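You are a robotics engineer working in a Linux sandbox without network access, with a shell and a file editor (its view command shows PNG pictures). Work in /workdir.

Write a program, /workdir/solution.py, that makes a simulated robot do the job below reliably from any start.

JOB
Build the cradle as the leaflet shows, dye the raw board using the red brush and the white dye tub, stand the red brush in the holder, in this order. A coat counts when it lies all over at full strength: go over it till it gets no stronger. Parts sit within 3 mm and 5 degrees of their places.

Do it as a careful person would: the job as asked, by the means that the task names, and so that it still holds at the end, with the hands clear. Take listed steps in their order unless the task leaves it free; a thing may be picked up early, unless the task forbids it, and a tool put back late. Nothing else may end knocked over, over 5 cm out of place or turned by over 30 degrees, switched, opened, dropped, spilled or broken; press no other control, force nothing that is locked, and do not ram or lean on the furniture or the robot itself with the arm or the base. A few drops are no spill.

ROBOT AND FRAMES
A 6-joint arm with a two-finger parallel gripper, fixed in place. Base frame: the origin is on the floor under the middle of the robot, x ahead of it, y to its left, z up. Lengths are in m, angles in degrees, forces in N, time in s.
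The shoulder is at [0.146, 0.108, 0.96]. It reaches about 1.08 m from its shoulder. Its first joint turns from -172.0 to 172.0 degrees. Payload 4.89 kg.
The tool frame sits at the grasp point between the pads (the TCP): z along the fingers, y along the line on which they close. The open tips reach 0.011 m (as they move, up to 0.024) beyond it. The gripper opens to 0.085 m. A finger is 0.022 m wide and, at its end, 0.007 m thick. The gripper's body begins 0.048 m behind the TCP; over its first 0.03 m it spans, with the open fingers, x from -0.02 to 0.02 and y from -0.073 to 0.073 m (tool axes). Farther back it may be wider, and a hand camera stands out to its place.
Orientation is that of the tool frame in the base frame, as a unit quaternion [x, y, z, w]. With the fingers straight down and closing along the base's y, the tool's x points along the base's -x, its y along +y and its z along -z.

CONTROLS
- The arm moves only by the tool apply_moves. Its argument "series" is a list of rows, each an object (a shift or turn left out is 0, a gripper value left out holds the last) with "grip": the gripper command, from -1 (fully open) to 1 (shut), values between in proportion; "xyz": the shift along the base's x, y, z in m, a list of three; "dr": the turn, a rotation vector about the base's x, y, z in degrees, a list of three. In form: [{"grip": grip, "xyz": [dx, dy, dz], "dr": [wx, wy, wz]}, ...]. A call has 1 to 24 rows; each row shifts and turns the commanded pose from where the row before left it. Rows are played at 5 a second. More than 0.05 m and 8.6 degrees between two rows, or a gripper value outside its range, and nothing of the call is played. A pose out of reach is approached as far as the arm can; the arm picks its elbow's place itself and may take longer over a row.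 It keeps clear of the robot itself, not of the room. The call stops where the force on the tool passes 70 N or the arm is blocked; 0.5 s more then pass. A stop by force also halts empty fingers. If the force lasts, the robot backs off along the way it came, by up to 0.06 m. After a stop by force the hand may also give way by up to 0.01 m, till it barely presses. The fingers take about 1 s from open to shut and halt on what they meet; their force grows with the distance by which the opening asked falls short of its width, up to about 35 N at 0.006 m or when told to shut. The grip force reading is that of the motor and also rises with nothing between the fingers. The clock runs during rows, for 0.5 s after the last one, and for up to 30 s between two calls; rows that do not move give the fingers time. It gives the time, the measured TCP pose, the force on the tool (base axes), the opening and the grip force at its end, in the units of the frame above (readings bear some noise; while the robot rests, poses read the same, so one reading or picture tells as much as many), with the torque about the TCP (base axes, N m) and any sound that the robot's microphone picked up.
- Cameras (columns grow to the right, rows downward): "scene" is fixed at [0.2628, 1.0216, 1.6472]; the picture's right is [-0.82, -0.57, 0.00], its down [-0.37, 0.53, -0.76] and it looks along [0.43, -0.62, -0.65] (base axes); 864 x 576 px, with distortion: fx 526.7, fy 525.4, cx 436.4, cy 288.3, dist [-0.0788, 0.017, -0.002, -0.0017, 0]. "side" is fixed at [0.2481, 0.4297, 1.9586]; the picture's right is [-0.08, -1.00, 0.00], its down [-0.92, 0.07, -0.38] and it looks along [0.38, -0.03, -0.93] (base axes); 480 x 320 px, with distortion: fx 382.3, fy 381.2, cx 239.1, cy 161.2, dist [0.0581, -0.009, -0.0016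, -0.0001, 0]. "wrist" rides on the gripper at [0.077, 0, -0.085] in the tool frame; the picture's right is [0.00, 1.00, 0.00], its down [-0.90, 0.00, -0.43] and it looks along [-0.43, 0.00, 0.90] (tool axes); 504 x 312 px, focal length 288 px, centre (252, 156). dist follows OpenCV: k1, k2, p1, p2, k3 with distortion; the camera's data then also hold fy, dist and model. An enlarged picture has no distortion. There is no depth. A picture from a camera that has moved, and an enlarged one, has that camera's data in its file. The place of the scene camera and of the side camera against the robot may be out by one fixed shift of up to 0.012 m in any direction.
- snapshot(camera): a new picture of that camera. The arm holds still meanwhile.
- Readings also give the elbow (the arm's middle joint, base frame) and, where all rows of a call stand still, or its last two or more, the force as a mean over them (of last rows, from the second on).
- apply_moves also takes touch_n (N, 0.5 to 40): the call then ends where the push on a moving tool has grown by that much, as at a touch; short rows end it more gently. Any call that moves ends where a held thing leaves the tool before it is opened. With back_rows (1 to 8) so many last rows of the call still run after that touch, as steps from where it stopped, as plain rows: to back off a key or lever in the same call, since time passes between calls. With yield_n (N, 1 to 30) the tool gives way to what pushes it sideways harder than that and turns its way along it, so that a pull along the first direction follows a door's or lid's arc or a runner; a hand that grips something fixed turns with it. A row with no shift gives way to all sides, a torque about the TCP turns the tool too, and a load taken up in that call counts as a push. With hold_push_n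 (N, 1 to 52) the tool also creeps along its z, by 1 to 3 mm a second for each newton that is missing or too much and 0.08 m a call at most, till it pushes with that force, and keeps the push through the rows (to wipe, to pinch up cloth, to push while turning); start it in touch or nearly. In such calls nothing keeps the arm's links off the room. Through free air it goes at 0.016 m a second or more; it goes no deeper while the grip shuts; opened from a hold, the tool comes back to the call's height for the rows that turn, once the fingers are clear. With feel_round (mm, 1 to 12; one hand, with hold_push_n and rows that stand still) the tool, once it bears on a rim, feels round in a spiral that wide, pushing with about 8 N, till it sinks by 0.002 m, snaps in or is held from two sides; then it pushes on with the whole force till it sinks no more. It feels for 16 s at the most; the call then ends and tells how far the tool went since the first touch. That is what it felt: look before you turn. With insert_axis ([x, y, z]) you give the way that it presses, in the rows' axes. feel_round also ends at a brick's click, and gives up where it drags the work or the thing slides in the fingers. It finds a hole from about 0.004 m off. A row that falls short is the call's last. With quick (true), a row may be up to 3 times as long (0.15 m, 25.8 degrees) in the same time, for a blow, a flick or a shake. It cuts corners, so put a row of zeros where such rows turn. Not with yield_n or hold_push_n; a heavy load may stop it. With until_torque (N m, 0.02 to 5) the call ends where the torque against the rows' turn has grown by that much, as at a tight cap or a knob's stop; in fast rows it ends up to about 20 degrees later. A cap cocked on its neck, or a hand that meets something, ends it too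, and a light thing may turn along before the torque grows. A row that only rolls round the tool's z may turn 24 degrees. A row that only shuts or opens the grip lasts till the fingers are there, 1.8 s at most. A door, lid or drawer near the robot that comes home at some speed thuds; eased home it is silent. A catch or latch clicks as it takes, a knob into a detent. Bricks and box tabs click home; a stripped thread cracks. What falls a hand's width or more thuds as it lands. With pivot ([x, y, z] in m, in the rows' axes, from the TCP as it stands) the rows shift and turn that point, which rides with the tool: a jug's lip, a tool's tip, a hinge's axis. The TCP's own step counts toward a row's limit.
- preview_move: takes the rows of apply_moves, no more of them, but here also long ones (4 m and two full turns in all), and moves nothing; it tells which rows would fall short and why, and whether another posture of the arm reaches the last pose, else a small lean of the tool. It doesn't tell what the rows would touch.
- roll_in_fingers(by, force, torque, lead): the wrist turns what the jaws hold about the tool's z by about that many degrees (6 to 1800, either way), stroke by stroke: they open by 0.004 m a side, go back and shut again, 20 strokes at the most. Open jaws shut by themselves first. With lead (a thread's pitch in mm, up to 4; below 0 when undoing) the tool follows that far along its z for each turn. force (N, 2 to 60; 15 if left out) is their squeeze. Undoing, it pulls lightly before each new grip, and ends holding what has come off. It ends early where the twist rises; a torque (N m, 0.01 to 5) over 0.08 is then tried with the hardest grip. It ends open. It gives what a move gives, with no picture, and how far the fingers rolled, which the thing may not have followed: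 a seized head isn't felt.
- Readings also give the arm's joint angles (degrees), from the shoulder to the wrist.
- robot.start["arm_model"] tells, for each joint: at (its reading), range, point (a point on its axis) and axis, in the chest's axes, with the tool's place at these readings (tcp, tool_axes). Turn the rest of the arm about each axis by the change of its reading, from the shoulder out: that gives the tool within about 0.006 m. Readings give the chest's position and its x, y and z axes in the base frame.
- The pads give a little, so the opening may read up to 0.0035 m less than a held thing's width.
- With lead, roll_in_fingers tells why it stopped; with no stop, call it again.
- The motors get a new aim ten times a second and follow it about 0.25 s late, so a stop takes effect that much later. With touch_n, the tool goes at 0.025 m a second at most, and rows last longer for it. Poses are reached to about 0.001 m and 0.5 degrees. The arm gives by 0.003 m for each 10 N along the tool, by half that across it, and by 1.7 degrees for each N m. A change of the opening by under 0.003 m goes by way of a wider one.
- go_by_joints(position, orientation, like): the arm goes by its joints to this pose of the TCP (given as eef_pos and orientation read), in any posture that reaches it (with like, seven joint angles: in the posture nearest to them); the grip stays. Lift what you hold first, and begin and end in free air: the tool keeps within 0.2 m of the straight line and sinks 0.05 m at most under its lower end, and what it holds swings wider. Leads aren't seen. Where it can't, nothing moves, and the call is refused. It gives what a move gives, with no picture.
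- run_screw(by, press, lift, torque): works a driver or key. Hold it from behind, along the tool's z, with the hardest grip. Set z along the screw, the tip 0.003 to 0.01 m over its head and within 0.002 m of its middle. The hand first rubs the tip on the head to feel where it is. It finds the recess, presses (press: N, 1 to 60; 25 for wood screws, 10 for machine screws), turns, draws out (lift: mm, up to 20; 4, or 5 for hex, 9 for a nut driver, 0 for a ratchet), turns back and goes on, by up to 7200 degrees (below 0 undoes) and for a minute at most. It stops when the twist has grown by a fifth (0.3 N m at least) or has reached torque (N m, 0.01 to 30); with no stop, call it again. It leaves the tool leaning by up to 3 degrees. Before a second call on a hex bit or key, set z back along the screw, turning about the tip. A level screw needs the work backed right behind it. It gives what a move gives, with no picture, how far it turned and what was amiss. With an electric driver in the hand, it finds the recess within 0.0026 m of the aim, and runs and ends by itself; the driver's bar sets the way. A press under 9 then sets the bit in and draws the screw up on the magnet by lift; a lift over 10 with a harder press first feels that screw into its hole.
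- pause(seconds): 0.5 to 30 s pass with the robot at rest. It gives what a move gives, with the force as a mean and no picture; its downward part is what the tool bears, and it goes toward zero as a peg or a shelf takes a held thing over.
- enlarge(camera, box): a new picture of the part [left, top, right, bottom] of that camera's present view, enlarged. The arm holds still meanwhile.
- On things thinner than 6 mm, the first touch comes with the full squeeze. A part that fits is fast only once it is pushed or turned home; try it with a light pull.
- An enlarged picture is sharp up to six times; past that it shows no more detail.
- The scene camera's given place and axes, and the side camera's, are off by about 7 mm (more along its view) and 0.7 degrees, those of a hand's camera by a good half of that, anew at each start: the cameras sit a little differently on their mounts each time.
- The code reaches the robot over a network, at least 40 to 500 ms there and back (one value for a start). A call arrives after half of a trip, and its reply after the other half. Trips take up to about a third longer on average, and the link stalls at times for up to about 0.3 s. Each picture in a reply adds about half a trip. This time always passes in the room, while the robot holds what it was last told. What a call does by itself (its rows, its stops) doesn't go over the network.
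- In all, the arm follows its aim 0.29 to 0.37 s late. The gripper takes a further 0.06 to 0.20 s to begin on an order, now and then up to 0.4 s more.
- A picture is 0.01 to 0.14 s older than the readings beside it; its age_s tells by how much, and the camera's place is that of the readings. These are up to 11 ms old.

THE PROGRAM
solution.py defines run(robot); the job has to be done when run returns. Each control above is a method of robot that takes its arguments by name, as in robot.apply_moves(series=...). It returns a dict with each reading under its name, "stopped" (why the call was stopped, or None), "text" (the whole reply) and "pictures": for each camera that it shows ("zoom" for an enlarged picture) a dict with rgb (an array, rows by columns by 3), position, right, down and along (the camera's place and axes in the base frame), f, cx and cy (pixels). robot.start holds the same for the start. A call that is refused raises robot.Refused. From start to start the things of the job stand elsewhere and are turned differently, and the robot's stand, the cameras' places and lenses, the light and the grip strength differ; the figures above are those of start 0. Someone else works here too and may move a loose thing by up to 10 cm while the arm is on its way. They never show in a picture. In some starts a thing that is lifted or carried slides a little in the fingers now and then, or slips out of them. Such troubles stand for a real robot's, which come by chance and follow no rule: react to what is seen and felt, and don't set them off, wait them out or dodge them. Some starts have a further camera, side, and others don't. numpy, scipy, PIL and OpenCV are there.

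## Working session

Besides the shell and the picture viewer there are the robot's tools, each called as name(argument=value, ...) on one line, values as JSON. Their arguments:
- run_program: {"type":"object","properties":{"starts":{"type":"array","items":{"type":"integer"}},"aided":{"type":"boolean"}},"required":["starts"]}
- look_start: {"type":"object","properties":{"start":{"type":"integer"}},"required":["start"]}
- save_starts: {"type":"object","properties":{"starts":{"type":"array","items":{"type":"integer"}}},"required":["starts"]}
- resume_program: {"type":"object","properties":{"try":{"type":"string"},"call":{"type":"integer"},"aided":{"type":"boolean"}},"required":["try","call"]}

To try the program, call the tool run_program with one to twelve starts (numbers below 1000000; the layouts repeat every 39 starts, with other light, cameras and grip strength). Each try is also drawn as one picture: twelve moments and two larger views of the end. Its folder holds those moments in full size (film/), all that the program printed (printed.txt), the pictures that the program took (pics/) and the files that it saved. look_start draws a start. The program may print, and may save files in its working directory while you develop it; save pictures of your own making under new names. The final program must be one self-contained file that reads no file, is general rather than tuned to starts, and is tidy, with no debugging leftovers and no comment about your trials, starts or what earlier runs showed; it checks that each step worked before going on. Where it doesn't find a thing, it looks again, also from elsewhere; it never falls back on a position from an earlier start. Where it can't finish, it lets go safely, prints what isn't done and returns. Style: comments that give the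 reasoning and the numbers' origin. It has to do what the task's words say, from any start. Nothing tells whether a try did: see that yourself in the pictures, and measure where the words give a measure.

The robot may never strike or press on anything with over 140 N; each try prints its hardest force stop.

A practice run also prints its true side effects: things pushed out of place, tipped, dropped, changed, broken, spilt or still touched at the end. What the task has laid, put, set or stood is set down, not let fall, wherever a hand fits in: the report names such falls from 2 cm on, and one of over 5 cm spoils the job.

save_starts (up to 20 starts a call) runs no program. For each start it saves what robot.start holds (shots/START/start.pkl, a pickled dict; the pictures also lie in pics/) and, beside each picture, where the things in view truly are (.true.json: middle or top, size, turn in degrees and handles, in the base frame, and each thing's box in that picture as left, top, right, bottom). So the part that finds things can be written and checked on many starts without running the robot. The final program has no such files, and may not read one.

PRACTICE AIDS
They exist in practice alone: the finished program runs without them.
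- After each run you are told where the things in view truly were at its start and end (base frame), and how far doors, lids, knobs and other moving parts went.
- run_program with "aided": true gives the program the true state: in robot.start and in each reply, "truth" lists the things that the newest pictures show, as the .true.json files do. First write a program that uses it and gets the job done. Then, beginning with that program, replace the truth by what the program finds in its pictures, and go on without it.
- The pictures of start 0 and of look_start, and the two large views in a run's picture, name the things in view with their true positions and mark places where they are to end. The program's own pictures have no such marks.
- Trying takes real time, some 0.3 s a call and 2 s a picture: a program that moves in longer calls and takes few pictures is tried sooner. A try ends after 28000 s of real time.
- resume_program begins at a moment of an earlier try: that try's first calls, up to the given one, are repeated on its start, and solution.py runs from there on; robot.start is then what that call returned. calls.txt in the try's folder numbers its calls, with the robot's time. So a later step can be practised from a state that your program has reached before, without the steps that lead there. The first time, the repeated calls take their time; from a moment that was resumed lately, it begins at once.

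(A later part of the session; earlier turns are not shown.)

View /workdir/dev/s.png

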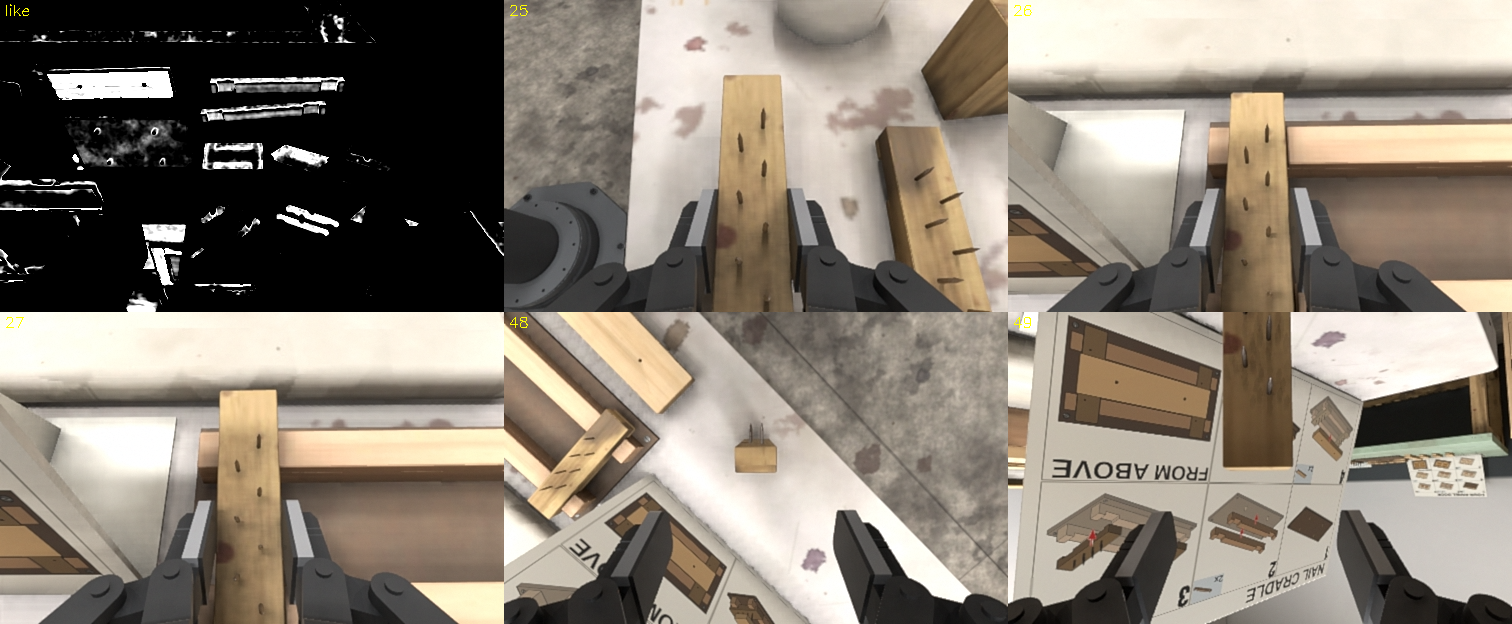

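```bash
cd /workdir && ls && wc -l dev/src/* && cat dev/src/10_geometry.py dev/src/20_shapes.py
```

```text
dev
pics
runs
shots
solution.py
start0
   112 dev/src/10_geometry.py
   120 dev/src/20_shapes.py
   150 dev/src/30_arm.py
   266 dev/src/35_eye.py
   319 dev/src/40_plan.py
   270 dev/src/50_scout.py
   222 dev/src/60_hand.py
   249 dev/src/70_job.py
    13 dev/src/80_run.py
   171 dev/src/90_aided.py
    63 dev/src/90_dev.py
    14 dev/src/91_track.py
     9 dev/src/92_wander.py
    29 dev/src/93_brush.py
     8 dev/src/94_lane.py
    13 dev/src/95_offset.py
    34 dev/src/96_drop.py
    13 dev/src/97_jam.py
    30 dev/src/98_shallow.py
    31 dev/src/98_slide.py
    23 dev/src/98_tub.py
    13 dev/src/99_state.py
  2172 total
"""Builds the nail cradle, dyes the raw board on it and stands the brush in its holder.

Everything is found in the hand camera's pictures: roughly by its tint, then finely by fitting a model's edges.
The camera's place on the hand is first calibrated on the cradle's base plate, which also gives the frame for
the parts' seats. The program then keeps a pose for each thing and always does the next step that this state
calls for. So a thing that was moved, has slipped or did not go in is looked for again and the step repeated.
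"""
import contextlib
import copy
import functools
import itertools

import cv2
import numpy as np
from scipy.spatial.transform import Rotation

MM = 0.001
inv = np.linalg.inv


class Trouble(Exception):
    """A step did not work; the text says which and how."""


class NoWay(Trouble):
    """The planner found no pose or route for what was asked."""


# ---------------------------------------------------------------- geometry
# A pose is a 4 x 4 matrix. A box is the 4 x 4 matrix that maps the cube [-1, 1]^3 onto it,
# so that `pose @ boxes` moves boxes.

def pose(position=(0, 0, 0), turn=(0, 0, 0)):
    """Pose from a position and a rotation vector in degrees; rows of them give a stack of poses."""
    result = np.zeros(np.broadcast_shapes(np.shape(position), np.shape(turn))[:-1] + (4, 4))
    result[..., :3, :3] = Rotation.from_rotvec(turn, degrees=True).as_matrix()
    result[..., :3, 3] = position
    result[..., 3, 3] = 1
    return result


def flat(position, yaw):
    return pose(position, np.multiply.outer(yaw, (0, 0, 1)))


def raised(frame, height):
    return pose((0, 0, height)) @ frame


def apply(frame, points):
    moved = np.atleast_2d(points) @ np.swapaxes(frame[..., :3, :3], -1, -2) + frame[..., None, :3, 3]
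    return moved if np.ndim(points) > 1 else moved[..., 0, :]


def turn_of(frame):
    return Rotation.from_matrix(frame[:3, :3]).as_rotvec(degrees=True)


def yaw_of(frame):
    return np.degrees(np.arctan2(frame[1, 0], frame[0, 0]))


def wrap(angle):
    return (angle + 180) % 360 - 180


def unit(vectors):
    return vectors / np.maximum(np.linalg.norm(vectors, axis=-1, keepdims=True), 1e-12)


def boxes(*spans):
    """Boxes from spans (x0, x1, y0, y1, z0, z1) in mm."""
    spans = np.reshape(spans, (-1, 3, 2)) * MM
    result = np.tile(np.eye(4), (len(spans), 1, 1))
    result[:, range(3), range(3)] = abs(spans[:, :, 1] - spans[:, :, 0]) / 2
    result[:, :3, 3] = spans.mean(axis=2)
    return result


def gaps(these, those):
    """For each of these boxes a lower bound of its distance to all of those (separating axes)."""
    apart = those[None, :, :3, 3] - these[:, None, :3, 3]
    extent = abs(these[:, :3, :3]).sum(2)[:, None] + abs(those[:, :3, :3]).sum(2)[None]
    gap = (abs(apart) - extent).max(2)
    i, j = np.nonzero(gap < 0.04)  # farther pairs need no closer test
    a, b = these[i, :3, :3], those[j, :3, :3]
    edges_a, edges_b = a.transpose(0, 2, 1), b.transpose(0, 2, 1)
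    crossed = np.cross(edges_a[:, :, None], edges_b[:, None]).reshape(-1, 9, 3)
    axes = unit(np.concatenate([edges_a, edges_b, crossed], axis=1))
    along = abs(axes @ apart[i, j, :, None])[..., 0] - abs(axes @ a).sum(2) - abs(axes @ b).sum(2)
    along[np.linalg.norm(axes, axis=2) < 0.5] = -np.inf  # parallel edges give no axis
    gap[i, j] = np.maximum(gap[i, j], along.max(1))
    return gap.min(1)


def blocked(eye, points, solid):
    """Which points are hidden from the eye by one of the boxes."""
    to_cube = inv(solid)
    origin = apply(to_cube, eye)
    ray = np.einsum("bij,nj->nbi", to_cube[:, :3, :3], points - eye) + 1e-12
    one, other = (-1 - origin) / ray, (1 - origin) / ray
    enter, leave = np.minimum(one, other).max(2), np.maximum(one, other).min(2)
    return ((enter < np.minimum(leave, 1)) & (leave > 0)).any(1)


def swollen(solid, by):
    """The boxes, larger by that much on every side."""
    result = solid.copy()
    result[:, :3, :3] *= 1 + by / np.linalg.norm(solid[:, :3, :3], axis=1, keepdims=True)
    return result


# ---------------------------------------------------------------- the things
# Sizes were measured in calibrated pictures. A tint gives the ranges of hue (degrees), saturation and
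# lightness of a material against the bench's white (see View); shading hardly changes the hue.
PLATE_BROWN = (24, 54), (0.09, 0.24), (-1.5, -0.25)
PLATE_COLOUR = np.array([0.118, 0.110, -0.6])  # the middle of that tint, as `colours` gives it
BEARER_PINK = (41, 53), (0.18, 0.6), (-2.0, 0.4)
BOARD_YELLOW = (55, 72), (0.17, 0.75), (-1.3, 0.4)  # raw or dyed
BAR_OLIVE = (53, 70), (0.21, 0.48), (-1.9, -0.12)
PRINT_BROWN = (35, 70), (0.10, 0.55), (-2.5, -0.5)
RED = (-12, 22), (0.3, 3.0), (-4.0, -0.2)
FILLET = 0.001  # all edges are rounded by about this radius


def inside(points, solid):
    return (abs(apply(inv(solid), points)) < 1).all(2).any(0)


def edges_of(solid, spacing):
    """Points on the outer edges of a union of boxes, with the normals and the widths of the two faces at each."""
    found = []
    for box, along, a, b in itertools.product(solid, range(3), (-1, 1), (-1, 1)):
        half, first, second = (box[:3, (along + k) % 3] for k in range(3))
        step = spacing if np.linalg.norm(half) > 0.03 else spacing / 2  # short edges are worth more
        count = max(int(2 * np.linalg.norm(half) / step), 1)
        for s in (np.arange(count) + 0.5) * 2 / count - 1:
            found.append([box[:3, 3] + s * half + a * first + b * second, unit(a * first), unit(b * second),
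                          2 * np.linalg.norm([second, first, half], axis=1)])
    point, one, other, _ = np.transpose(found, (1, 0, 2))
    seam = inside(point + 1e-4 * (one - other), solid) | inside(point + 1e-4 * (other - one), solid)
    return np.array(found)[~seam]


def circle(radius, height, count):
    angle = np.arange(count) * 2 * np.pi / count
    return np.column_stack([radius * np.cos(angle), radius * np.sin(angle), np.full(count, height)])


class Shape:
    """A kind of thing: origin in the middle of its foot, x along it, z up; spans in mm."""

    def __init__(self, name, tint, spans, extras=(), tinted=slice(None), spacing=0.005):
        self.name, self.tint = name, tint
        self.enough = 0.5  # the share of its edges that pictures must bear out; a true fit has about 0.8
        self.solid = boxes(*spans)
        self.hull = boxes(*spans, *extras)  # with pins and nails, which are too thin to outline
        self.edges = edges_of(self.solid, spacing)
        reach = abs(self.solid[:, :3, :3]).sum(2) + abs(self.solid[:, :3, 3])
        self.size = reach.max(0) * (2, 2, 1)
        self.middle = pose((0, 0, self.size[2] / 2))
        # The search by colour probes just inside and just outside the edges of what bears the tint.
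        probes = edges_of(self.solid[tinted], spacing)
        probes = probes[np.random.default_rng(0).permutation(len(probes))[:60]]
        outward = (probes[:, 1] + probes[:, 2]) * np.minimum(self.solid[0].diagonal()[:3], 0.003)
        self.core, self.shell = probes[:, 0] - outward, probes[:, 0] + 1.3 * outward
        self.core[::4] = (self.core[::4] + self.solid[tinted][:, :3, 3].mean(0)) / 2


def mirrored(*spans):
    return [(side * x0, side * x1, *rest) for x0, x1, *rest in spans for side in (-1, 1)]


PLATE = Shape("plate", PLATE_BROWN, [(-130, 130, -72, 72, 0, 8)],
              mirrored((56, 64, 38, 46, 8, 23), (56, 64, -46, -38, 8, 23)))
PLATE.hull = PLATE.hull[1:]  # its dowels alone: the planner counts the plate itself to the bench
BEARER = Shape("bearer", BEARER_PINK, [(-125, 125, -11.9, 11.9, 0, 15), (-79, 79, -11.9, 11.9, 15, 22.8)]
               + mirrored((110.7, 125, -11.9, 11.9, 15, 22.8)))
NOTCHES = copy.copy(BEARER)  # only they tell which face a bearer lies on
NOTCHES.edges = BEARER.edges[abs(abs(BEARER.edges[:, 0, 0]) - 0.095) < 0.017]
BAR = Shape("nail bar", BAR_OLIVE, [(-68, 68, -14.9, 14.9, 5, 18), (-29, 29, -14.9, 14.9, 0, 5)]
            + mirrored((55, 68, -14.9, 14.9, 0, 5)), [(-38, 38, -7, 7, 18, 36)])
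NAILS = MM * np.array([(x, 6 if x % 24 == 0 else -6, z) for x in range(-36, 37, 12) for z in (23, 27, 31)])
BOARD = Shape("board", BOARD_YELLOW, [(-111.8, 111.8, -27.9, 27.9, 0, 15.8)])
HOLDER = Shape("holder", BAR_OLIVE, mirrored((16.5, 30, -21, 21, 0, 61))
               + [(-16.5, 16.5, 8.5, 21, 0, 61), (-16.5, 16.5, -21, -8.5, 0, 61)])

# The brush lies flat in its own frame: handle, ferrule, bristles. The handle's outline is then widened to its profile.
BRUSH = Shape("red brush", RED,
              [(-16, 82.5, -5, 5, 0.2, 11.8), (-44, -16, -13.5, 13.5, 0.2, 11.8), (-82.5, -44, -13, 13, 1.2, 10.8)],
              [(-16, 0, -12, 12, 0, 12), (0, 82.5, -7.5, 7.5, 0, 12)], tinted=slice(1))
for _points in (BRUSH.edges[:, 0], BRUSH.core, BRUSH.shell):
    _points[:, 1] *= np.interp(_points[:, 0] / MM, (-15.9, -5, 10, 54, 82.5), (12, 12, 5.7, 7.7, 5.2), left=5) / 5
BRUSH.enough = 0.38  # it is rounder than its model
TIP = (-0.0825, 0, 0.006)
ON_TIP = pose(turn=(0, -90, 0)) @ pose(np.negative(TIP))  # the brush upright on its bristles
IN_HOLDER = flat((0, 0, 0.004), 90) @ ON_TIP

# The tub is round: it shows as a disc of dye, 40 mm in radius and 38 mm high, inside a white rim of 44 mm.
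TUB = Shape("white dye tub", RED, [(-28, 28, -28, 28, 0, 38)])
TUB.hull = np.concatenate([TUB.solid, flat((0, 0, 0), np.arange(0, 360, 45)) @ boxes((40, 44, -18, 18, 0, 56))])
TUB.edges = np.concatenate([
    np.stack([circle(radius, 0.056, 48), circle(0, 1, 48), circle(side, 0, 48), np.full((48, 3), 0.012)], axis=1)
    for radius, side in ((0.044, 1), (0.040, -1))])
TUB.core = np.concatenate([circle(0.030, 0.050, 24), circle(0.012, 0.050, 8)])
TUB.shell = circle(0.046, 0.056, 24)
TUB.enough = 0.33  # the rim's outer edge hardly shows against the white bench

# The leaflet is known by its dark view "from above"; its frame lies in the sheet, which leans back on a stand.
LEAFLET = Shape("leaflet", PRINT_BROWN, [(75, 197, 35, 102, -0.2, 0), (-211, 211, 0, 306, -1, -0.5)],
                [(-211, 211, 0, 306, -60, 0)], tinted=slice(1))
PROPPED = pose(turn=(75, 0, 0))


class Thing:
    def __init__(self, shape, frame):
        self.shape, self.frame = shape, frame
        self.unsure = False  # it may no longer be where it was last seen

    @property
    def place(self):
        return self.frame[:3, 3]

    @property
    def centre(self):
        return apply(self.frame, self.shape.middle[:3, 3])

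    @property
    def hull(self):
        return self.frame @ self.shape.hull
```

```bash
cd /workdir && cat dev/src/30_arm.py dev/src/35_eye.py
```

```text
# ---------------------------------------------------------------- the arm
DOWN = pose(turn=(0, 180, 0))  # fingers down, closing along y, camera on the robot's side
WIDE_OPEN = 0.085
ROW_SHIFT, ROW_TURN = 0.04, 7.5  # per row, under the limits of 0.05 m and 8.6 degrees


def fingertip(opening):
    """How far the tips reach past the TCP: they swing on links 57 mm long, from 11 to 24 mm."""
    link = 0.05715
    return 0.024 - link + np.sqrt(link ** 2 - (opening / 2 - 0.0055) ** 2)


def hand_boxes(opening):
    """The hand's outline in the tool frame, from the figures given and from pictures of it."""
    half, tip = opening / 2 / MM, fingertip(opening) / MM
    spans = [(-20, 20, -45, 45, -100, -48), (-40, 40, -40, 40, -300, -78),  # palm, body and wrist
             (-57, 99, -15, 15, -135, -82)]  # camera, its strut and the plug opposite
    # Each finger hangs on a slanting link, 16 mm thick, from its heel up to the knuckle.
    heel, knuckle = np.array([half + 25, tip - 51]), np.array([57 + 0.17 * half, -63 - 0.55 * half])
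    slant = np.degrees(np.arctan2(knuckle[0] - heel[0], heel[1] - knuckle[1]))
    length = np.linalg.norm(knuckle - heel)
    side = np.concatenate([
        boxes((-11, 11, half, half + 8, tip - 11, tip), (-11, 11, half, half + 14, tip - 42, tip - 11),
              (-19, 19, half, half + 22, -50, tip - 42), (-15, 15, 0, knuckle[0] + 6, -100, knuckle[1])),
        pose((0, *heel * MM), (slant, 0, 0)) @ boxes((-15, 15, -8, 8, -length - 6, 6))])
    return np.concatenate([boxes(*spans), side, flat((0, 0, 0), 180) @ side])


class Arm:
    """Moves the tool through poses.

    The tool drifts a few millimetres off its commanded pose as it travels, but its reading is true.
    So every move starts from the reading, and fine work goes in short steps that each correct the last.
    """

    def __init__(self, robot):
        self.robot = robot
        self.reading = robot.start
        self.last = self.tool  # where the latest call began
        self.holding = 0  # the width of what is held
        model = robot.start["arm_model"]
        point, axis = np.array(model["point"]), np.array(model["axis"])

        def link(a, b):
            return np.linalg.norm(np.cross(point[b] - point[a], axis[1]))

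        self.shoulder = point[0] + robot.start["chest position"]
        self.length = link(1, 3) + link(3, 4)
        self.side_offset = (point[5] - point[0]) @ axis[1]
        self.wrist_offset = (point[5] - point[6]) @ axis[5]
        self.hand_length = (model["tcp"] - point[5]) @ axis[6]
        self.roll_limit = model["range"][6][1]

    @property
    def tool(self):
        turn = Rotation.from_quat(self.reading["orientation"]).as_rotvec(degrees=True)
        return pose(self.reading["eef_pos"], turn)

    @property
    def opening(self):
        return self.reading["gripper_width"]

    @property
    def force(self):
        """The force on the tool; the mean over a call's still rows has half the noise of one reading."""
        return np.array(self.reading.get("mean force", self.reading["ft_force"]))

    def posture(self, tools):
        """Shoulder heading, forearm end and wrist roll for tool poses, in closed form."""
        centre = tools[:, :3, 3] - self.hand_length * tools[:, :3, 2] - self.shoulder
        distance = np.hypot(centre[:, 0], centre[:, 1])
        heading = (np.arctan2(centre[:, 1], centre[:, 0])
                   - np.arcsin(np.minimum(self.side_offset / distance, 1)))
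        left = np.column_stack([-np.sin(heading), np.cos(heading), 0 * heading])
        outward = unit(np.cross(tools[:, :3, 2], left))
        forearm_end = centre - self.wrist_offset * outward - self.side_offset * left
        roll = np.arctan2((outward * tools[:, :3, 1]).sum(1), -(outward * tools[:, :3, 0]).sum(1))
        return np.degrees(heading), forearm_end, np.degrees(roll)

    def spare_reach(self, tools):
        """How much farther the arm could stretch at each pose; below 0 it does not get there."""
        _, forearm_end, roll = self.posture(np.reshape(tools, (-1, 4, 4)))
        spare = self.length - np.linalg.norm(forearm_end, axis=1)
        return np.where(abs(roll) < self.roll_limit - 4, spare, -1.0)

    def line(self, start, end, step=ROW_SHIFT):
        """Poses on a straight line, a row apart, turning the way that the last joint allows."""
        ends = np.array([start, end])
        heading, _, roll = self.posture(ends)
        # The turn is split into a yaw and a lean, so that what is held level stays level.
        # The yaw is unwrapped by the joint's angle.
        spin = Rotation.from_matrix((ends @ DOWN)[:, :3, :3])
        quat = spin.as_quat()
        yaw = np.degrees(2 * np.arctan2(quat[:, 2], quat[:, 3]))
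        yaw = heading - roll + wrap(yaw - heading + roll)
        lean = (Rotation.from_euler("z", -yaw[:, None], degrees=True) * spin).as_rotvec(degrees=True)
        angle = abs(yaw[1] - yaw[0]) + np.linalg.norm(lean[1] - lean[0])
        shift = end[:3, 3] - start[:3, 3]
        rows = int(np.ceil(max(np.linalg.norm(shift) / step, angle / ROW_TURN, 1)))
        s = np.arange(1, rows + 1)[:, None] / rows
        return list(flat(start[:3, 3] + s * shift, yaw[0] + s[:, 0] * (yaw[1] - yaw[0]))
                    @ pose(turn=lean[0] + s * (lean[1] - lean[0])) @ DOWN)

    def play(self, rows, **options):
        """Plays rows; returns whether they ended at a touch that was asked for."""
        self.last = self.tool
        self.reading = self.robot.apply_moves(series=rows, **options)
        stop = self.reading["stopped"] or ""
        touched = "as much as was asked" in stop
        if stop and not touched:
            self.reading = self.robot.pause(seconds=1)  # lets the fingers close up if they are empty
        if self.opening < self.holding - 0.006:
            self.holding = 0
            raise Trouble("it slipped out of the fingers")
        if stop and not touched:
            raise Trouble(f"the arm was stopped: {stop}")
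        return touched

    def follow(self, path, **options):
        """Runs through the poses; returns whether that ended at a touch."""
        while len(path):
            stretch = [self.tool] + self.line(self.tool, path[0], 0.048) + list(path[1:])
            stretch, path = stretch[:23], stretch[23:]
            rows = [{"xyz": (b[:3, 3] - a[:3, 3]).tolist(), "dr": turn_of(b @ inv(a)).tolist()}
                    for a, b in zip(stretch, stretch[1:])]
            if self.play(rows + [{}, {}], **options):  # the still rows let it come to rest
                return True
        return False

    def straight(self, end, step=ROW_SHIFT, **options):
        return self.follow(self.line(self.tool, end, step), **options)

    def settle(self, target, within=0.0007):
        """Corrects the pose till it is that close to the target; each move jitters by 0.4 mm."""
        for _ in range(4):
            off = target @ inv(self.tool)
            if abs(target - self.tool)[:3, 3].max() < within and np.linalg.norm(turn_of(off)) < 0.25:
                break
            self.straight(target)

    def creep(self, target, step, touch):
        """Goes to the target in corrected steps; returns whether it touched something on the way."""
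        return any(self.straight(waypoint, touch_n=touch) for waypoint in self.line(self.tool, target, step))

    def grip(self, opening):
        """Sets the fingers to that opening; 0 shuts them with the full force."""
        self.holding = 0
        self.play([{"grip": float(np.clip(1 - 2 * opening / WIDE_OPEN, -1, 1))}])


# ---------------------------------------------------------------- seeing
# How far a fit may move a thing: shifts (m) and turns (degrees) about its middle, along the base's axes.
SLIDING = np.array([0.010, 0.010, 0, 0, 0, 5])
FLOATING = np.array([0.010, 0.010, 0.010, 0, 0, 5])
TUMBLING = np.array([0.010, 0.010, 0.010, 5, 5, 5])
LEANING = 0.4 * TUMBLING
MOUNT_ERROR = np.array([0.003, 0.003, 0.006, 0.4, 0.4, 0.4])  # as the robot's data sheet gives it
CORNERS = np.array(list(itertools.product((-1, 1), repeat=3)))


def colours(rgb):
    """log(R / G), log(G / B) and log lightness: a colour cast only shifts them."""
    logs = np.log(cv2.GaussianBlur(rgb.astype(np.float32), (0, 0), 0.8) + 4)
    return np.dstack([logs[..., 0] - logs[..., 1], logs[..., 1] - logs[..., 2], logs.mean(2)])


def sample(image, pixels):
    """The image's values at those (column, row) places; NaN outside it."""
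    flat_pixels = pixels.reshape(-1, 2).astype(np.float32)
    padded = np.resize(flat_pixels, (len(flat_pixels) // 1000 + 1, 1000, 2))  # remap wants short rows
    values = cv2.remap(image, padded, None, cv2.INTER_LINEAR, borderValue=(np.nan,) * 4)
    return values.reshape(-1, *image.shape[2:])[:len(flat_pixels)].reshape(pixels.shape[:-1] + image.shape[2:])


def camera_of(picture):
    axes = Rotation.from_matrix(np.column_stack([picture["right"], picture["down"], picture["along"]]))
    return pose(picture["position"], axes.as_rotvec(degrees=True))


class View:
    """A picture from the hand's camera, with the fingers blanked out."""

    def __init__(self, eye, picture, opening):
        self.eye, self.rgb = eye, picture["rgb"]
        self.given = camera_of(picture)
        self.focal = picture["f"]
        self.centre = np.array([picture["cx"], picture["cy"]]) - 0.5
        fingers = np.zeros(self.rgb.shape[:2], np.uint8)
        for corners in apply(inv(eye.mount) @ hand_boxes(opening)[3:], CORNERS):
            if corners[:, 2].min() > 0.005:
                cv2.fillConvexPoly(fingers, cv2.convexHull(self.pixels(corners).astype(np.int32)), 1)
        self.blank = np.where(cv2.dilate(fingers, np.ones((7, 7))), np.nan, 0).astype(np.float32)
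        self.colour = colours(self.rgb) + self.blank[..., None]
        self.clipped = cv2.GaussianBlur(self.rgb, (0, 0), 0.8) > 247
        # For edges: lightness and two colour differences, weighted to show wood against a grey as clearly.
        mix = np.array([[1, 1, 1], [6, -6, 0], [0, 6, -6]], np.float32) / 3
        self.signal = cv2.GaussianBlur(self.rgb.astype(np.float32), (0, 0), 0.6) @ mix.T + self.blank[..., None]
        self.maps = {}

    @property
    def camera(self):
        return self.given @ self.eye.correction

    def pixels(self, seen):
        return self.focal * seen[..., :2] / np.maximum(seen[..., 2:], 1e-3) + self.centre

    def project(self, points):
        return self.pixels(apply(inv(self.camera), points))

    def likeness(self, tint):
        """For each pixel, from 0 to 1, how well it fits a tint."""
        key = tint, tuple(self.eye.white)
        if key not in self.maps:
            red, yellow, lightness = np.moveaxis(self.colour - self.eye.white, 2, 0)
            # In a bright picture only white clips in blue. Where wood clips in green, its yellow (0.2 in full)
            # reads too low; where it clips at all, its hue could be that of any wood.
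            yellow = np.where(self.clipped[..., 1], np.maximum(yellow, np.clip(3 * yellow, 0, 0.2)), yellow)
            yellow = np.where(self.clipped[..., 2], 0, yellow)
            red = np.where(self.clipped.any(2), yellow / np.tan(np.radians(max(np.mean(tint[0]), 45))), red)
            values = np.degrees(np.arctan2(yellow, red)), np.hypot(red, yellow), lightness
            self.maps[key] = np.prod([np.clip(0.5 + np.minimum(value - low, high - value) / soft, 0, 1)
                                      for value, (low, high), soft in zip(values, tint, (6, 0.05, 0.3))], axis=0)
        return self.maps[key]

    def outline(self, shape, frame, covers):
        """The edge points in sight, in the shape's frame; their tangents; and which have the background beside them."""
        eye = apply(inv(frame), self.camera[:3, 3])
        point, one, other, widths = shape.edges.transpose(1, 0, 2)
        tangent, sight = np.cross(one, other), unit(eye - point)
        facing = np.column_stack([(one * sight).sum(1), (other * sight).sum(1)])
        rim = facing.min(1) < 0
        # The two edges of a face that shows as a sliver, only a pixel or two wide, run into each other.
        shows = facing * widths[:, :2].clip(0.012, 0.06) * self.focal / np.linalg.norm(eye - point, axis=1)[:, None]
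        keep = np.where(rim, shows.max(1) > 1.2, shows.min(1) > 2.4) & (abs((tangent * sight).sum(1)) < 0.995)
        outward = unit(np.cross(tangent, sight))
        outward *= np.sign((outward * (one + other)).sum(1))[:, None]
        outward[~rim] = unit(one + other)[~rim]
        screens = np.concatenate([shape.solid, inv(frame) @ swollen(covers, 0.0015)])
        keep[keep] = ~blocked(eye, (point + 3e-4 * (one + other))[keep], screens)
        return (point + FILLET * (outward - one - other))[keep], tangent[keep], outward[keep], rim[keep]

    def find_edges(self, shape, frame, covers, reach):
        """Searches across each edge point, `reach` pixels either way, for the strongest step in the picture.

        Gives the points, their normals in the picture, the steps' places along these, and their strengths.
        """
        point, tangent, outward, rim = self.outline(shape, frame, covers)
        at = self.project(apply(frame, point))
        along = unit(self.project(apply(frame, point + MM * tangent)) - at)
        normal = along[:, ::-1] * (1, -1)
        normal *= np.sign(((self.project(apply(frame, point + MM * outward)) - at) * normal).sum(1))[:, None]
        offsets = np.arange(-reach - 1.5, reach + 1.6, 0.5)
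        across = at[:, None] + offsets[:, None] * normal[:, None]
        profile = np.mean([sample(self.signal, across + s * along[:, None]) for s in (-1, 0, 1)], axis=0)
        step = np.linalg.norm(profile[:, 2:] - profile[:, :-2], axis=2) / (profile[:, :, :1].mean(1) + 20)
        peak = (step[:, 1:-1] >= step[:, :-2]) & (step[:, 1:-1] > step[:, 2:])
        # At a rim the thing's tint should end; elsewhere any step counts, the nearer the better.
        like = np.nan_to_num(sample(self.likeness(shape.tint), across))
        ends = np.clip(like[:, :-4] - like[:, 4:], 0, 1) * rim[:, None]
        merit = np.sqrt(step[:, 1:-1]) * peak * (1 + 2 * ends) * np.exp(-0.5 * (offsets[2:-2] / (reach + 0.5)) ** 2)
        seen = np.nonzero(np.isfinite(step).all(1))[0]
        best = merit[seen].argmax(1)
        before, top, after = (step[seen, best + k] for k in range(3))
        shift = offsets[best + 2] + 0.25 * np.clip((after - before) / (2 * top - before - after + 1e-9), -1, 1)
        strength = np.clip(top / 0.05, 0, 1) ** 2 * peak[seen, best]  # grain and noise make steps of about 0.01
        return point[seen], normal[seen], (at[seen] * normal[seen]).sum(1) + shift, strength


class Eye:
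    """Finds things in views: roughly by their tint, then finely by their edges."""

    def __init__(self, robot, arm):
        self.robot, self.arm = robot, arm
        self.given_mount = inv(arm.tool) @ camera_of(robot.start["pictures"]["wrist"])
        self.correction = np.eye(4)
        self.white = np.zeros(3, np.float32)
        self.random = np.random.default_rng(0)

    @property
    def mount(self):
        return self.given_mount @ self.correction

    def look(self):
        return View(self, self.robot.snapshot(camera="wrist")["pictures"]["wrist"], self.arm.opening)

    def balance(self, views):
        """Takes the bench, the largest light and nearly grey area, for white."""
        colour = np.concatenate([view.colour.reshape(-1, 3) for view in views])
        clipped = np.concatenate([view.clipped.any(2).ravel() for view in views])
        for limit in (0.25, 0.15, 0.1):  # grey is what is near the cast found so far
            grey = np.linalg.norm((colour - self.white)[:, :2], axis=1) < limit
            sound = colour[grey & ~clipped]  # a clipped pixel tells nothing of the cast
            self.white[:2] = np.median(sound[sound[:, 2] > np.percentile(sound[:, 2], 60), :2], axis=0)
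            self.white[2] = np.nanpercentile(colour[grey | clipped, 2], 80)

    def balance_on(self, plate, views):
        """The more of the pictures is clipped, the more white is told from the plate, which is too dark to clip."""
        top = apply(plate, PLATE.core * (0.7, 0.7, 1))
        colour = np.nanmedian(np.concatenate([sample(view.colour, view.project(top)) for view in views]), axis=0)
        share = np.mean([view.clipped.any(2) for view in views])
        self.white += min(share / 0.2, 1) * (colour - PLATE_COLOUR - self.white)

    def tinted(self, tint, views, points):
        """From 0 to 1, how well all views that see a point agree that it has the tint; NaN if none sees it."""
        logs = np.log(0.1 + 0.9 * np.array([sample(view.likeness(tint), view.project(points)) for view in views]))
        count = np.isfinite(logs).sum(0)
        return np.where(count, (np.exp(np.nansum(logs, axis=0) / np.maximum(count, 1)) - 0.1) / 0.9, np.nan)

    def match(self, shape, views, frames):
        """Near 1 for poses with the tint inside the outline and not around it."""
        core, shell = (self.tinted(shape.tint, views, apply(frames, probes)) for probes in (shape.core, shape.shell))
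        return np.nan_to_num(core, nan=0.3).mean(-1) - 0.7 * np.nan_to_num(shell, nan=0.3).mean(-1)

    @staticmethod
    def nudged(shape, frame, change, pivot=None):
        """The pose shifted along and turned about the pivot's axes; by default the base's, at its middle."""
        if pivot is None:
            pivot = pose(apply(frame, shape.core.mean(0)))
        return pivot @ pose(change[..., :3], change[..., 3:]) @ inv(pivot) @ frame

    def climb(self, shape, views, frames, give, pivot=None):
        """Lets the best-matching of the poses climb, each by itself; gives those that end apart, best first."""
        score = np.concatenate([self.match(shape, views, part) for part in np.array_split(frames, 10)])
        frames = frames[np.argsort(-score)]
        # Of nearly equal poses only the best goes on, so that one look-alike cannot crowd out the thing.
        cells = np.round(np.column_stack([frames[:, :3, 3] / (3 * give[:3].max()), 2 * frames[:, :3, 0]]))
        frames = frames[np.sort(np.unique(cells, axis=0, return_index=True)[1])[:40]]
        for scale in np.geomspace(1.2, 0.1, 12):
            change = self.random.normal(size=(len(frames), 16, 6)) * give * scale
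            change[:, 0] = 0
            tries = np.array([self.nudged(shape, frame, steps, pivot) for frame, steps in zip(frames, change)])
            score = self.match(shape, views, tries)
            frames, score = tries[range(len(frames)), score.argmax(1)], score.max(1)
        distinct = []
        for frame in frames[np.argsort(-score)]:
            if all(np.linalg.norm(frame[:3, 3] - other[:3, 3]) > 0.008 for other in distinct):
                distinct.append(frame)
        return distinct

    def fit(self, shape, frame, views, give, covers, reach=4, pivot=None, calibrate=False):
        """Fits the shape's edges to the views; gives the pose and the share of edges that the views bear out.

        With `calibrate` the camera's place on the hand is fitted along with it.
        """
        scale = np.concatenate([give, MOUNT_ERROR * calibrate])
        free = np.nonzero(scale)[0]
        before = self.correction

        def placed(x):
            self.correction = before @ pose((x * scale)[6:9], (x * scale)[9:])
            return self.nudged(shape, frame, (x * scale)[:6], pivot)

        def misses(x):
            moved = placed(x)
            return np.concatenate([(view.project(apply(moved, point)) * normal).sum(1) - found
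                                   for view, (point, normal, found, _) in zip(views, edges)])

        x = np.zeros(12)
        for pixels in (reach, reach, max(reach / 2, 2), 2, 1.5):
            edges = [view.find_edges(shape, placed(x), covers, pixels) for view in views]
            strength = np.concatenate([edge[3] for edge in edges])
            if len(strength) < 12:
                return placed(0 * x), 0.0
            miss = misses(x)
            slopes = np.column_stack([(misses(x + 0.01 * np.eye(12)[k]) - miss) / 0.01 for k in free])
            step = np.zeros(len(free))
            for tolerance in pixels * np.array([1, 0.5, 0.33, 0.33]):
                # Neighbouring points err alike, so each counts as if it were good to only a pixel.
                weighted = slopes.T * strength / (1 + ((miss + slopes @ step) / tolerance) ** 2)
                step = -np.linalg.solve(weighted @ slopes + np.eye(len(free)), weighted @ miss + x[free])
            x[free] += step
        borne = self.borne_out(shape, placed(x), views, covers)
        return placed(x), float(borne.sum() / max(len(borne), 12))

    @staticmethod
    def borne_out(shape, frame, views, covers):
        """For each edge point in sight, from 0 to 1, how well it shows within 0.8 pixels or, close up, 0.5 mm."""
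        borne = []
        for view in views:
            point, normal, found, strength = view.find_edges(shape, frame, covers, 1.5)
            point = apply(frame, point)
            slack = np.maximum(0.8, 0.0005 * view.focal / np.linalg.norm(point - view.camera[:3, 3], axis=1))
            borne.append(strength * np.exp(-0.5 * (((view.project(point) * normal).sum(1) - found) / slack) ** 2))
        return np.concatenate(borne)

    def track(self, shape, frame, views, give, covers, reach, roam, slide, pivot=None):
        """A fit that also tries poses farther off than the edges lead, unless it is plainly right.

        These are some multiples of `roam` away or, as long edges fit all along their line, slid by up to `slide`.
        """
        fits = [max((self.fit(shape, frame, views, give, covers, pixels, pivot) for pixels in (reach, reach / 3)),
                    key=lambda fit: fit[1])]
        if fits[0][1] > 0.74:
            return fits[0]
        shown = self.borne_out(shape, fits[0][0], views, covers).sum()
        near = self.nudged(shape, frame, 2 * roam * self.random.standard_t(3, (3000, 6)).clip(-6, 6), pivot)
        slid = fits[0][0] @ pose(np.outer(np.linspace(-slide, slide, 200), (1, 0, 0)))
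        for starts in (near, slid):
            for start in self.climb(shape, views, starts, roam, pivot)[:4]:
                moved, borne = self.fit(shape, start, views, give, covers, reach, pivot)
                # To count it has to be clearly better, and not just have its missing edges out of sight.
                if self.borne_out(shape, moved, views, covers).sum() > shown + 4:
                    fits.append((moved, borne - 0.1))
        return max(fits, key=lambda fit: fit[1])

    def nails_shown(self, frame, views, covers):
        """How much darker than their surroundings the places are where a bar at this pose has its nails."""
        dark = []
        for view in views:
            points = apply(frame, NAILS)
            points = points[~blocked(view.camera[:3, 3], points, np.concatenate([frame @ BAR.solid, covers]))]
            thin = cv2.morphologyEx(colours(view.rgb)[..., 2], cv2.MORPH_BLACKHAT, np.ones((7, 7)))
            dark += list(sample(thin + view.blank, view.project(points)))
        return np.nansum(dark) / len(NAILS) / len(views)
```

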